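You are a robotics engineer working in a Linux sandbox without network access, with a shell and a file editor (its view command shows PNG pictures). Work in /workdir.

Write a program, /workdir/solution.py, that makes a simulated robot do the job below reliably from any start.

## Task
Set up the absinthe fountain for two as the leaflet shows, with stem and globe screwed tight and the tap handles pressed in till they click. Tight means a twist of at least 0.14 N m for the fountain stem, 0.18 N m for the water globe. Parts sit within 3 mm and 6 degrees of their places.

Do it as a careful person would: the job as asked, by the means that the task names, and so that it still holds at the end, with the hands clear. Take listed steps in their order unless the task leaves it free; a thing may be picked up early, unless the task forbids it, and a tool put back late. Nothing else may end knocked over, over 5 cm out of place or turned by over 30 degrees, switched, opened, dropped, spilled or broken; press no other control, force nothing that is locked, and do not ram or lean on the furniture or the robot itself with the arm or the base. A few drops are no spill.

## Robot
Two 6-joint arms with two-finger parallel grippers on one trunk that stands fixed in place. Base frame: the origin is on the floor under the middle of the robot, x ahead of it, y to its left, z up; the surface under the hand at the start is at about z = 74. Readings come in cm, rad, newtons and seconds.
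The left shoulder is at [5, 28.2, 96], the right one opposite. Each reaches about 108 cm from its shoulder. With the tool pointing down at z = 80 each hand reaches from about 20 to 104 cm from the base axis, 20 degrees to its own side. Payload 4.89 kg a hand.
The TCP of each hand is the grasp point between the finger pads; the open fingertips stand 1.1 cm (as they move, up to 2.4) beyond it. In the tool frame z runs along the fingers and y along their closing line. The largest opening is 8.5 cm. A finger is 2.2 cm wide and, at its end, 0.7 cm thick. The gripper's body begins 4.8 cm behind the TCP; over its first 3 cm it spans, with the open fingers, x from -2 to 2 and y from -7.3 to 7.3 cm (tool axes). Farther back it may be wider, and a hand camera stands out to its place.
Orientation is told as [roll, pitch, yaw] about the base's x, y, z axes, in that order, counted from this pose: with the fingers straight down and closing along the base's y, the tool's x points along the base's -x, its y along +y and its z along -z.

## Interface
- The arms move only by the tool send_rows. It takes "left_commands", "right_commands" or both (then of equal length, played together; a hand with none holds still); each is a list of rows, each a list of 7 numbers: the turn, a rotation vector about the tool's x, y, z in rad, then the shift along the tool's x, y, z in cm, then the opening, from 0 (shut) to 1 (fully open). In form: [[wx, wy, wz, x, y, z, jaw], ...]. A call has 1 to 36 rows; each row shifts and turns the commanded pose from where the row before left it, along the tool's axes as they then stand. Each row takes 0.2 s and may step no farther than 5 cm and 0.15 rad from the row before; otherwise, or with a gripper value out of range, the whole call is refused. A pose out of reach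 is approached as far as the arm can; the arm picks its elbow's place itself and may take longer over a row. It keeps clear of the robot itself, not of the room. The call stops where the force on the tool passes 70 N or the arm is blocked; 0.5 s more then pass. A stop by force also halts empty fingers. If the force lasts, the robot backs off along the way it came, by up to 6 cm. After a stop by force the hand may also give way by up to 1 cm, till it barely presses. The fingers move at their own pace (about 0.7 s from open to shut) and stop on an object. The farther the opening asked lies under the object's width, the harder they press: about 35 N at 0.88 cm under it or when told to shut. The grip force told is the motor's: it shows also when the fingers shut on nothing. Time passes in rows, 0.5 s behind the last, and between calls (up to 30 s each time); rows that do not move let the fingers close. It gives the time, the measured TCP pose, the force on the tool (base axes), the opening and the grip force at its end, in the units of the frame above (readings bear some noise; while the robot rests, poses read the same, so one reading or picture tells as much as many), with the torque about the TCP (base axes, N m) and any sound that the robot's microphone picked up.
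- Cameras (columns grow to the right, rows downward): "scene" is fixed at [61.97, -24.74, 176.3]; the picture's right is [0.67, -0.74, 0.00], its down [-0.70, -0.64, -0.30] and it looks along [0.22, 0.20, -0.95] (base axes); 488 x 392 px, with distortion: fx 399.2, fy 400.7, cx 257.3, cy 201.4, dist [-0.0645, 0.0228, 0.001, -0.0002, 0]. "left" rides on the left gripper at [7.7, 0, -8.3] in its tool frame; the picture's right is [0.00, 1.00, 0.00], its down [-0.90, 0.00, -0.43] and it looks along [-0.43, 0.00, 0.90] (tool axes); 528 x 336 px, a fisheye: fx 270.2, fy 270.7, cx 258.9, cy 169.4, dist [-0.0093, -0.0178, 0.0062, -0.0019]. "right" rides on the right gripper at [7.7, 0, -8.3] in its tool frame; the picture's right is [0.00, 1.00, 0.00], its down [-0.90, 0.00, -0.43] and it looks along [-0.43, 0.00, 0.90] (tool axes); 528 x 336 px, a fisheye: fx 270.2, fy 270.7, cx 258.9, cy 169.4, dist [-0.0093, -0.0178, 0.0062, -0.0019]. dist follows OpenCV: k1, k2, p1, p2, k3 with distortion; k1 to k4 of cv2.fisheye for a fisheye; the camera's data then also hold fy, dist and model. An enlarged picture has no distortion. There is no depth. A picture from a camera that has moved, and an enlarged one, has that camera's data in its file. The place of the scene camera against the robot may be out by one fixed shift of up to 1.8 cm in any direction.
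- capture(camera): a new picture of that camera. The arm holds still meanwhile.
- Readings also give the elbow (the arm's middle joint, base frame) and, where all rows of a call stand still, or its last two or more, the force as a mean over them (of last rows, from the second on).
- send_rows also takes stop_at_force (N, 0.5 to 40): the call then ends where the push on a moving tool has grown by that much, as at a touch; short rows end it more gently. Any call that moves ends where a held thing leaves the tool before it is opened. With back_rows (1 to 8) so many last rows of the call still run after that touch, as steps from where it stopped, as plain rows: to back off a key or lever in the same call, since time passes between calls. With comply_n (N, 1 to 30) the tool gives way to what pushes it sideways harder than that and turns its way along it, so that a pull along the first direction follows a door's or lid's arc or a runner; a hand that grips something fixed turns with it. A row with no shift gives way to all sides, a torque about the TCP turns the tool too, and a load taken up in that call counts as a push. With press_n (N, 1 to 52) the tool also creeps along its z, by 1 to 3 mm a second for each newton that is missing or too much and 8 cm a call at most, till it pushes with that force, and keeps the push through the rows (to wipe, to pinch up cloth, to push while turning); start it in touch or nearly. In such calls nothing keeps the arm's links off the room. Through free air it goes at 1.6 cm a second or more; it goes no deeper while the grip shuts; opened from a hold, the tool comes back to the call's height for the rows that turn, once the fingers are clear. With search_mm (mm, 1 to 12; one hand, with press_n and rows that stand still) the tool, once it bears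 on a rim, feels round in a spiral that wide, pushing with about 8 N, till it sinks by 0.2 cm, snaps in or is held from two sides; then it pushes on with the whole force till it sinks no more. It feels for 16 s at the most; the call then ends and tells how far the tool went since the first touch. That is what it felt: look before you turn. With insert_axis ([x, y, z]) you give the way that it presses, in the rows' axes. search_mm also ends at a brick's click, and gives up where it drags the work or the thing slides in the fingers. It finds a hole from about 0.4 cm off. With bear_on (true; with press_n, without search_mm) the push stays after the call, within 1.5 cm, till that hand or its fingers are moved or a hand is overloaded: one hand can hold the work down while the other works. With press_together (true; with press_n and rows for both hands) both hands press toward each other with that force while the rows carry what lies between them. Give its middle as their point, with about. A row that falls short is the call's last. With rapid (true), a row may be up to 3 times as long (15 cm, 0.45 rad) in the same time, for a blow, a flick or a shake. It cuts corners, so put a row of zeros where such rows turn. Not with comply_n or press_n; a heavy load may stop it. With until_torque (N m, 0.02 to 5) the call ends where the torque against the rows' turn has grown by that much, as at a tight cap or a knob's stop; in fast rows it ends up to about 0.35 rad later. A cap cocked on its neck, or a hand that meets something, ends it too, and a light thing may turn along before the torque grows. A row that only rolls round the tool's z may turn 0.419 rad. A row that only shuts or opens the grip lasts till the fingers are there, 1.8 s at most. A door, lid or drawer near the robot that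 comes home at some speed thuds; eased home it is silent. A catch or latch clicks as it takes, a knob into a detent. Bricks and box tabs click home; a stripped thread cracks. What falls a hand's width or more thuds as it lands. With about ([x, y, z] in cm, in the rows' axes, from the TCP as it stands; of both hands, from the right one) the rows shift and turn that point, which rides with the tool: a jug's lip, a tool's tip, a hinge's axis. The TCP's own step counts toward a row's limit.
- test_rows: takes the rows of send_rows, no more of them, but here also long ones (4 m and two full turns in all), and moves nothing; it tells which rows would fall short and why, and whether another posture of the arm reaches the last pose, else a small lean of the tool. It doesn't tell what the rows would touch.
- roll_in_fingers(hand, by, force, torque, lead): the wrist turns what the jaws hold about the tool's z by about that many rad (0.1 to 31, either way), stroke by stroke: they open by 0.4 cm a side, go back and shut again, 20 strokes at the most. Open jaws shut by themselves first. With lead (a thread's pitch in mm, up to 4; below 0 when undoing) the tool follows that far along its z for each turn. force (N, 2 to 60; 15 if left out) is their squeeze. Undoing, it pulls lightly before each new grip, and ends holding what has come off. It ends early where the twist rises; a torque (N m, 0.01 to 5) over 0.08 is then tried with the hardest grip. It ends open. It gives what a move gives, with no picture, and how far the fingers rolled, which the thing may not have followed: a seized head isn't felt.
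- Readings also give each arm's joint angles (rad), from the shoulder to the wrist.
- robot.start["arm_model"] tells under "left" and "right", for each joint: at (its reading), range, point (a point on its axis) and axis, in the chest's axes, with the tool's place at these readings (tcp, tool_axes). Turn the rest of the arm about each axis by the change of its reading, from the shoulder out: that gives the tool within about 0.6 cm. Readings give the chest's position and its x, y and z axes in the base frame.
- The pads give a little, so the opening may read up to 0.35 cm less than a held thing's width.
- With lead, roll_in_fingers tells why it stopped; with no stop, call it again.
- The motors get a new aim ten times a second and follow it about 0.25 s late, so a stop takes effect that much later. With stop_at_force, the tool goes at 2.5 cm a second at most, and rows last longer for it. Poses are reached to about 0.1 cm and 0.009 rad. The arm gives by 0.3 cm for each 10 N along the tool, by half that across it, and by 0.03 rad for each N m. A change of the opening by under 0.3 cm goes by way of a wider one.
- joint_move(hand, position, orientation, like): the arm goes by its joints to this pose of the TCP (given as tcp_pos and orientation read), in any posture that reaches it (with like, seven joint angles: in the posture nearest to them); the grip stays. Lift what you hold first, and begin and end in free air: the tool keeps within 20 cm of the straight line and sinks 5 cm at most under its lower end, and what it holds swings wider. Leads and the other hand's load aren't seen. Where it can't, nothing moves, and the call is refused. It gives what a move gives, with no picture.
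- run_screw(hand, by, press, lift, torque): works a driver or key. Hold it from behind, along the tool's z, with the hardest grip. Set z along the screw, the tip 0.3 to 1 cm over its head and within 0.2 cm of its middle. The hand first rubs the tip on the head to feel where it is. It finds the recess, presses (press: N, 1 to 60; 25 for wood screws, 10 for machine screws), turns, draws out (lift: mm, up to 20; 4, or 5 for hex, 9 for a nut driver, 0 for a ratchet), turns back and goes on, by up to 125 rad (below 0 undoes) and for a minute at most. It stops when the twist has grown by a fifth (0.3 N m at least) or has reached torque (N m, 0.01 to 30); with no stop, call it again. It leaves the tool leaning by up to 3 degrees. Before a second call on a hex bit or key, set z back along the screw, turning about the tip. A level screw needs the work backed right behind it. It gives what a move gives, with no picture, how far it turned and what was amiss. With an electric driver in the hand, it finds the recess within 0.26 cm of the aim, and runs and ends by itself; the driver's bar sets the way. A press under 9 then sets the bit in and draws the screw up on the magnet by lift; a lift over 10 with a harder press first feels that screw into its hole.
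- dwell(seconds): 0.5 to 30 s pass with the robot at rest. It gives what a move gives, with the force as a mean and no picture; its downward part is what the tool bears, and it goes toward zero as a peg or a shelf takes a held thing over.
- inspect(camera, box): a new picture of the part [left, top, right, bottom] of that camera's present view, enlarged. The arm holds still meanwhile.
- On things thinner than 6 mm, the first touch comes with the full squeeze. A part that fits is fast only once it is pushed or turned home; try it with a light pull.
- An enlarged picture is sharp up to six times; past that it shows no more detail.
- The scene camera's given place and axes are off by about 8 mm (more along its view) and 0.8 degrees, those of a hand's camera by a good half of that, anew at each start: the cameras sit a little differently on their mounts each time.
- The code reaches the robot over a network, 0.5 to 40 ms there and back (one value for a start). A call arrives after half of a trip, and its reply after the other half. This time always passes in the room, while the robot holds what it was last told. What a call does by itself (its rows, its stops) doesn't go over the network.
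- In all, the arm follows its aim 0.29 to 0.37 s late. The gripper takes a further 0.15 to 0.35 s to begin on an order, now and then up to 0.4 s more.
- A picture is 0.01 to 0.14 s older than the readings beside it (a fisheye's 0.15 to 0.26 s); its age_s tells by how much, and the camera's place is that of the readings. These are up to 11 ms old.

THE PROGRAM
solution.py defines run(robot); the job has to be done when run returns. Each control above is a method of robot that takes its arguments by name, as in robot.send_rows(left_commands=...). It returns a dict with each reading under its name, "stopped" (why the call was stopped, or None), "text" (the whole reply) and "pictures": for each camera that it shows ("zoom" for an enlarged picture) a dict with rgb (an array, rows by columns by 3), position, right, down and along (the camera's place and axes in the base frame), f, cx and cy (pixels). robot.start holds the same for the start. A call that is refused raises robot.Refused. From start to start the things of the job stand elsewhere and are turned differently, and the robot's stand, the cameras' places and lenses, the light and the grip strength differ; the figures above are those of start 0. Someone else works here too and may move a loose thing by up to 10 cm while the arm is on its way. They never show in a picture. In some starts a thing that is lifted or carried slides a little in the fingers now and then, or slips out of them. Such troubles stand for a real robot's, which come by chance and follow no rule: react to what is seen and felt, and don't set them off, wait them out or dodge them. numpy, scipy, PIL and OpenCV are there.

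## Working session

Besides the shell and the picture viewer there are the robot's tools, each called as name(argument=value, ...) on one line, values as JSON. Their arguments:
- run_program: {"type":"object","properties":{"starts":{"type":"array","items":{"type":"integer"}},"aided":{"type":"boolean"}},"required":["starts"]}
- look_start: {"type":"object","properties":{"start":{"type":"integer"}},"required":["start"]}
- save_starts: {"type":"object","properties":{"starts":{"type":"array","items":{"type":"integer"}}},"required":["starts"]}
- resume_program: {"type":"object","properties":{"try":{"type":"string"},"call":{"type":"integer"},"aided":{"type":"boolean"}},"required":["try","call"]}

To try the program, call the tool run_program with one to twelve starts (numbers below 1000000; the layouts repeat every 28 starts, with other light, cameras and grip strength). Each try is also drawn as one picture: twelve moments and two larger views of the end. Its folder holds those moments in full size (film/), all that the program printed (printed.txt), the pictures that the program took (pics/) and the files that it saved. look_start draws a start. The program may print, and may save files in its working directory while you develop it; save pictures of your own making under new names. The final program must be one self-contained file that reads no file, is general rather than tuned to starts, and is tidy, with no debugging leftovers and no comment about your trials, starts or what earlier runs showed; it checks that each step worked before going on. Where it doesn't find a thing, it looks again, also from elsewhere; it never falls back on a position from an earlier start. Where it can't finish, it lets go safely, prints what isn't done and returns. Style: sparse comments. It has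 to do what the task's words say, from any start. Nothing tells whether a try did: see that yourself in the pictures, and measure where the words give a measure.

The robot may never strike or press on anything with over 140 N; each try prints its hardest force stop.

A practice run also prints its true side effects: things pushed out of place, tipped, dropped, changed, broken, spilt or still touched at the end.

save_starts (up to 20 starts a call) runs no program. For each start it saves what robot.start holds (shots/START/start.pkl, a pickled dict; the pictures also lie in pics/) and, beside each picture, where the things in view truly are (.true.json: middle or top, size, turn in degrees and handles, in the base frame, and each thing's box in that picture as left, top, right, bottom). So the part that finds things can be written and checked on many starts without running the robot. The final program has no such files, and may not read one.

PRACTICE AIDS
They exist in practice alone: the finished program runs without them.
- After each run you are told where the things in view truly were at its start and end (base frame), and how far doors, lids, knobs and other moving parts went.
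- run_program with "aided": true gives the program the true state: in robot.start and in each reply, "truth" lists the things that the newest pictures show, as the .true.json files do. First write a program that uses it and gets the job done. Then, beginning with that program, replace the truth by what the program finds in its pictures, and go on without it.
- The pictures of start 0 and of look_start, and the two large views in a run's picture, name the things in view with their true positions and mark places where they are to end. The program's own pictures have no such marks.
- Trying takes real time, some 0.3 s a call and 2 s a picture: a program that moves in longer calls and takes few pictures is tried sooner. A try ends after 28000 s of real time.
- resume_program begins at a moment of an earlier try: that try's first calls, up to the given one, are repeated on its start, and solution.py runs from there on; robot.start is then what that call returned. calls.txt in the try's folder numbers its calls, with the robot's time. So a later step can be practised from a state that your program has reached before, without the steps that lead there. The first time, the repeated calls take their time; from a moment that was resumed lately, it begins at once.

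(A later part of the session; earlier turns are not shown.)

```bash
cd /workdir; cat src/k_job.py; cat tools/ex5.py
```

```text
# ---------------------------------------------------------------- the job

class Place:
    """Where the leaflet puts a part: its pose in the base's frame, and the place that it rests on."""

    def __init__(self, kind, on, x, y, z, yaw=0.0):
        self.kind, self.on, self.local = kind, on, pose((x, y, z), rot_z(yaw))
        self.thing, self.fast, self.done, self.retries = None, False, False, 0

    def drawn(self):
        return self.thing.T if self.on is None else self.on.drawn() @ inv(self.on.local) @ self.local

    def goal(self):
        drawn, support = self.drawn(), self.on.thing
        carried = aligned(support.T, self.on.drawn(), support.shape) @ inv(self.on.local) @ self.local
        if self.kind == "handle":
            return carried
        return shifted(drawn, (carried[:3, 3] - drawn[:3, 3]) * (1 if self.kind in ENTRY else vec(0.5, 0.5, 1)))

    def miss(self):
        """How far the part is from its place: the shift of its middle, and the turn."""
        shape, goal = self.thing.shape, self.goal()
        T = aligned(self.thing.T, goal, shape)
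        return apply(T, shape.middle) - apply(goal, shape.middle), rotvec(T[:3, :3] @ goal[:3, :3].T)

    def entered(self):
        shift = self.miss()[0]
        return self.kind in ("stem", "bar", "handle", "globe") and norm(shift[:2]) < 0.6 and shift[2] < ENTERED[self.kind]

    def met(self):
        """Whether the part is well within its tolerance; after some retries, just within will do."""
        (shift, turn), ease = self.miss(), min(self.retries, 3)
        near = norm(shift * (vec(0.4, 0.4, 0.8) if self.kind in ENTRY else vec(1, 1, 0.6))) < 0.2 + 0.03 * ease
        return near and norm(turn) < rad(4 + 0.5 * ease) and (self.kind != "bar" or abs(turn[2]) < rad(1.7 + ease))


def leaflet_places(base):
    root = Place("base", None, 0, 0, 0)
    root.thing = base
    stem = Place("stem", root, 0, 0, HUB_Z)
    bar = Place("bar", stem, 0, 0, HUB_Z + STEM_Z)
    top = HUB_Z + STEM_Z + BAR_Z
    ends = sorted((1, -1), key=lambda end: -apply(base.T, (end, 0, 0))[0])
    handles = [Place("handle", bar, end * SOCKET_X, 0, top - PIN) for end in ends]
    globe = Place("globe", stem, 0, 0, top)
    basket = Place("basket", globe, 0, 0, top + GLOBE_Z - BASKET_DEPTH)
    lid = Place("lid", basket, 0, 0, basket.local[2, 3] + BASKET_Z - LID_PLUG)
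    rim = COASTER_Z + GLASS_Z
    glasses = [Place("glass", root, end * COASTER_X, 0, COASTER_Z) for end in ends]
    spoons = [Place("spoon", on, on.local[0, 3], -SPOON_OFFSET, rim, -math.pi / 2) for on in glasses]
    sugars = [Place("sugar", on, on.local[0, 3], 0, rim + SPOON_Z) for on in spoons]
    return [stem, bar, *handles, globe, basket, lid, *glasses, *spoons, *sugars]


def loose_parts(world, place):
    parts = [t for t in world.all(place.kind) if not t.placed]
    return sorted(parts, key=lambda t: norm(t.middle() - place.drawn()[:3, 3]))


def first_plan(world, place, goal, whim=0.0):
    plans = (plan_move(world, thing, goal, whim) for thing in loose_parts(world, place))
    return next((plan for plan in plans if plan is not None), None)


def trapped_parts(world, places):
    """The loose parts that the growing fountain will shut in, each with the world as it will then be."""
    ahead, trapped = world.copy(), {}
    for n, place in enumerate(p for p in places if p.thing is None):
        plan = first_plan(ahead, place, place.drawn()) if n else None
        thing = loose_parts(ahead, place)[0] if plan is None else plan.thing
        if n and plan is None:
            trapped[world.things[ahead.things.index(thing)]] = ahead.copy()
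        thing.T, thing.placed = place.drawn(), True
    return trapped


class Job:
    def __init__(self, robot):
        self.world = World()
        self.rig = Rig(robot, self.world)
        self.places, self.trapped = [], None

    def undone(self):
        return [place for place in self.places if not place.done]

    def free_hands(self):
        """A part that is on its place stays there; any other goes back to where it was taken."""
        for arm in self.world.arms.values():
            if arm.load is not None and arm.load.placed:
                let_go(self.rig, arm.plan)
            elif arm.load is not None:
                set_down(self.rig, arm.plan, arm.plan.start)
        go_home(self.rig)

    def doubt(self, thing):
        """A part on the fountain is to be looked at again; a loose one is to be searched for."""
        for place in self.places:
            if place.thing is thing and thing.placed:
                place.done = False
            elif place.thing is thing:
                place.thing, place.fast, place.done = None, False, False
        if not thing.placed and thing.kind != "base":
            self.world.things.remove(thing)
            self.world.missing.append((thing.kind, thing.middle()))

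    def check(self, place):
        """Measures a part on its place against what it rests on."""
        world, thing, support = self.world, place.thing, place.on.thing
        views = close_ups(self.rig, thing, support)
        measure_support(world, views, support)
        if thing.kind in TWIST:
            thing.T = shifted(place.goal(), np.clip(height_over(thing, place.goal()), 0, 0.6) * UP)
        share = measure(world, views, thing, vec(0.3, 0.3, 0.3, 0.03, 0.03, 0.15), widest=0.25)
        place.done = share > FAINT and place.fast and place.met()
        if place.done and thing.kind in ENTRY:
            thing.T = turned(place.goal(), place.miss()[1] * UP * (thing.shape.turns > 0), place.goal()[:3, 3])
            for above in self.places:
                if above.on is place and above.done:
                    above.thing.T = above.goal()
        return share > FAINT

    def look_again(self, place):
        rig, thing, skip = self.rig, place.thing, [place.thing, place.on.thing]
        first, second = sorted(HANDS, key=lambda hand: norm(arm_foot(hand) - thing.middle()))
        vantage(rig, self.world, first, thing.middle(), (26, 34, 44), 0.6, skip=skip)
        watch(rig, second, thing.middle(), skip)
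        if not self.check(place):
            thing.placed = False
            raise Lost(thing, "is no longer at its place")
        go_home(rig)

    def fasten(self, plan, place, clicks):
        rig, thing = self.rig, plan.thing
        place.thing, thing.placed = thing, True
        if thing.kind in TWIST:
            go_home(rig, [other(plan.hand)])
            screw(rig, plan, place.goal())
        elif thing.kind == "handle" and not place.fast:
            press(rig, plan, place.goal(), clicks)
        place.fast = True
        let_go(rig, plan)
        if thing.kind not in TWIST:
            thing.T = aligned(place.goal(), thing.T, thing.shape)
            self.check(place)
        if thing.kind in ("handle", "globe"):
            bar = next(p for p in self.places if p.kind == "bar")
            bar.done = thing.kind == "handle" and bar.met()

    def mend(self, place, whim):
        """Grips a part that sits on its place once more, turns it right and fastens it."""
        rig, thing = self.rig, place.thing
        plan = plan_again(self.world, thing, whim)
        if plan is None:
            raise Trouble(f"no hand can get at the {thing.kind}")
        take(rig, plan)
        clicks, aim = rig.clicks, rig.arms[plan.hand].aim
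        if thing.shape.turns:
            rig.line(plan.hand, turned(aim, -place.miss()[1] * UP, thing.middle()), 0.3, until_torque=0.12)
        watch(rig, other(plan.hand), thing.middle(), [place.on.thing])
        self.fasten(plan, place, clicks)

    def install(self, place, whim):
        rig, thing = self.rig, place.thing
        if thing is None:
            plan = first_plan(self.world, place, place.goal(), whim)
        else:
            plan = plan_move(self.world, thing, place.goal(), whim)
        if plan is None:
            raise Trouble(f"no grip takes the {place.kind} to its place")
        take(rig, plan)
        place.thing, place.fast, plan.thing.placed = None, False, False
        lift(rig, plan)
        if plan.final:
            clicks = rig.clicks
            put(rig, plan, place)
            self.fasten(plan, place, clicks)
        else:
            set_down(rig, plan, plan.goal)

    def rescue(self, whim):
        """Moves a part out from behind the fountain while a hand still gets there; returns whether it did."""
        for thing, later in self.trapped.items():
            plan = plan_aside(self.world, thing, Stances(self.world, thing, thing.T, LIFT), 0, whim, later)
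            if plan is not None:
                take(self.rig, plan)
                lift(self.rig, plan)
                set_down(self.rig, plan, plan.goal)
                del self.trapped[thing]
                return True
        return False

    def advance(self, whim):
        """Does what comes next, going by the state that things are in."""
        rig, world = self.rig, self.world
        self.free_hands()
        check_base(rig)
        while world.missing:
            search(rig, *world.missing[-1])
            world.missing.pop()
            self.trapped = None
        place = self.undone()[0]
        if place.thing is not None:
            self.look_again(place)
            if not place.done:
                place.retries += 1
                (self.mend if place.entered() else self.install)(place, whim)
            return
        if self.trapped is None:
            self.trapped = trapped_parts(world, self.places)
        self.trapped = {thing: later for thing, later in self.trapped.items() if not thing.placed}
        if not self.rescue(whim):
            self.install(place, whim)


def run(robot):
    job, goes = Job(robot), collections.Counter()
    try:
        survey(job.rig)
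    except (Trouble, robot.Refused) as trouble:
        print(f"Nothing is done: {trouble}")
        return
    job.places, troubles = leaflet_places(job.world.one("base")), collections.Counter()
    while job.undone() and goes[job.undone()[0]] < 12:
        place = job.undone()[0]
        goes[place] += 1
        try:
            job.advance(0.4 * troubles[place])
        except (Trouble, robot.Refused) as trouble:
            print(f"At the {place.kind}: {trouble}")
            troubles[place] += 1
            if isinstance(trouble, Lost):
                job.doubt(trouble.thing)
    try:
        job.free_hands()
    except (Trouble, robot.Refused) as trouble:
        print(f"The hands are not clear: {trouble}")
    print("Not done: " + ", ".join(place.kind for place in job.undone()) if job.undone() else "The fountain is set up.")


import pickle, time, json, traceback, os
def f2(a,n=2): return np.round(np.array(a,float),n).tolist()
TAG=['']; NPIC=[0]; VERB=[1]
KIND={'fountain base':'base','fountain stem':'stem','tap crossbar':'bar','tap handle':'handle','water globe':'globe','ice basket':'basket','fountain lid':'lid','absinthe glass':'glass','slotted spoon':'spoon','sugar cube':'sugar','peg board':'board','drying block':'drying block','spoon rest':'spoon rest','leaflet':'leaflet'}
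DBG=open('dbg.txt','w',buffering=1); SPY=[]
def dbg(*a): print(f'[{SPY[0].n} {SPY[0].t:.0f}s]',*a,file=DBG)
T00=time.time()
class Spy:
    def __init__(s,robot): s.robot=robot; s.start=robot.start; s.truth=robot.start.get('truth',[]); s.n=0; s.t=0; s.Refused=robot.Refused; SPY[:]=[s]
    def __getattr__(s,name):
        f=getattr(s.robot,name)
        def call(**kw):
            r=f(**kw); s.n+=1; s.t=r.get('time',s.t)
            if 'truth' in r and name in('capture','inspect'): s.truth=r['truth']
            if name not in('capture','inspect'):
                hands=[h for h in HANDS if h+'_commands' in kw] or [kw.get('hand','left')]; h=hands[0]
                opts={k:(f2(v) if isinstance(v,list) else v) for k,v in kw.items() if 'commands' not in k}
                extra=[l for l in r['text'].split('\n') if l and not l.startswith(('left','right','time','chest','truth','- ','Truth'))]
                dbg('  .',h[0],len(kw.get(h+'_commands',[])),opts or '',f2(r[h+'_tcp_pos']),'F',f2(r.get(h+'_mean force',r[h+'_ft_force']),1),'T',f2(r[h+'_ft_torque']),'w',r[h+'_gripper_width'],r[h+'_gripper_force'],r['stopped'] or '',' '.join(extra)[:260])
            return r
        return call
_view=Rig.view
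def _logview(rig,camera,picture):
    v=_view(rig,camera,picture)
    if picture is not rig.robot.start['pictures'][camera]:
        pic={k:x for k,x in picture.items()}
        with open('log.pk','ab') as f:
            pickle.dump(dict(tag=TAG[0],cam=camera,pic=pic,tool=v.tool,opening=v.opening,others=v.others,truth=rig.robot.truth,T=v.T,call=rig.robot.n,
                table=rig.world.table,things=[(t.kind,t.T) for t in rig.world.things]),f)
        v.index=NPIC[0]; NPIC[0]+=1
    return v
Rig.view=_logview
def terr(t):
    c=[u for u in SPY[0].truth if KIND.get(u['name'])==t.kind]
    if not c: return ''
    u=min(c,key=lambda u:norm(u['centre']-t.middle()))
    dy=math.degrees(wrap(yaw_of(t.T)-rad(u['yaw']),2*math.pi/t.shape.turns)) if t.shape.turns else 0
    return f"err {f2(t.middle()-u['centre'])} yaw {dy:.0f} tilt {math.degrees(tilt_of(t.T)):.1f}/{u['tilt']}"
_fit=fit
def fit(world,views,thing,freedom,widest,frame=None):
    T=thing.T; m=thing.middle(); s=_fit(world,views,thing,freedom,widest,frame)
    if len(views)<4: dbg('fit',thing.kind,[v.index for v in views],f'share {s:.2f} moved',f2(thing.middle()-m),f'{math.degrees(norm(rotvec((inv(T)@thing.T)[:3,:3]))):.1f}deg',terr(thing))
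    return s
def traced(name,owner=None):
    f=globals()[name] if owner is None else getattr(owner,name)
    def g(*a,**k):
        P=[x for x in a if isinstance(x,Plan)]
        if P and name=='take':
            p=P[0]; G=inv(p.grip); dbg('PLAN',p.thing.kind,p.hand,f'pitch {math.degrees(math.acos(-G[2,2])):.0f}','flip' if G[2,0]>1e-3 else '',f'hold {HOLDS[p.thing.kind].index(p.hold)} arc {math.degrees(p.arc):.0f}',p.final,'at',f2(p.thing.middle(),1),f'wall {time.time()-T00:.0f} cpu {time.process_time():.0f}')
        else: dbg('>',name)
        TAG[0]=name
        r=f(*a,**k)
        if name in('bed','watch','tighten','twist_on'): dbg('<',name,r if isinstance(r,bool) else f2(r,3))
        if name=='check': dbg('< CHECK',a[1].kind,'seen',r,'done',a[1].done,'miss',f2(a[1].miss()[0]),f2(np.degrees(a[1].miss()[1]),1))
        if name=='survey':
            for t in a[0].world.things: dbg('   found',t.kind,f2(t.middle(),1),terr(t))
            dbg('   missing',a[0].world.missing)
        return r
    if owner is None: globals()[name]=g
    else: setattr(owner,name,g)
for _n in ('take','put','set_down','screw','press','watch','let_go','survey','bed','tighten','twist_on','search','check_base','measure_load'): traced(_n)
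for _n in ('check','look_again','mend'): traced(_n,Job)
_advance=Job.advance; BAD=collections.Counter(); LIMIT=[3,1700]
def advance(job,whim):
    place=job.undone()[0]
    if job.rig.robot.t>LIMIT[1]:
        dbg('TIME CAP'); print('time cap; undone',[p.kind for p in job.undone()]); job.places=[p for p in job.places if p.done]; return
    if BAD[place]>=LIMIT[0] or place.retries>=LIMIT[0]:
        gone=[place]
        for p in job.places:
            if p.on in gone and not p.done and not (p.on.thing is not None and p.on.thing.placed): gone.append(p)
        print('dropped',[p.kind for p in gone]); dbg('DROPPED',[p.kind for p in gone])
        for p in gone:
            if p.thing is not None and p.thing.placed: p.done=True
            else: job.places.remove(p)
        job.world.missing.clear()
        return
    try: _advance(job,whim)
    except (Trouble,job.rig.robot.Refused) as e:
        BAD[place]+=1; dbg('TROUBLE',place.kind,e)
        if 'does not go down' in str(e) and place.kind in ENTERED: ENTERED[place.kind]+=0.4
        raise
    except Exception as e:
        BAD[place]+=1; dbg('BUG',traceback.format_exc()); raise Trouble(f'BUG {e!r}')
Job.advance=advance
_run=run
def run(robot): _run(Spy(robot))
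```

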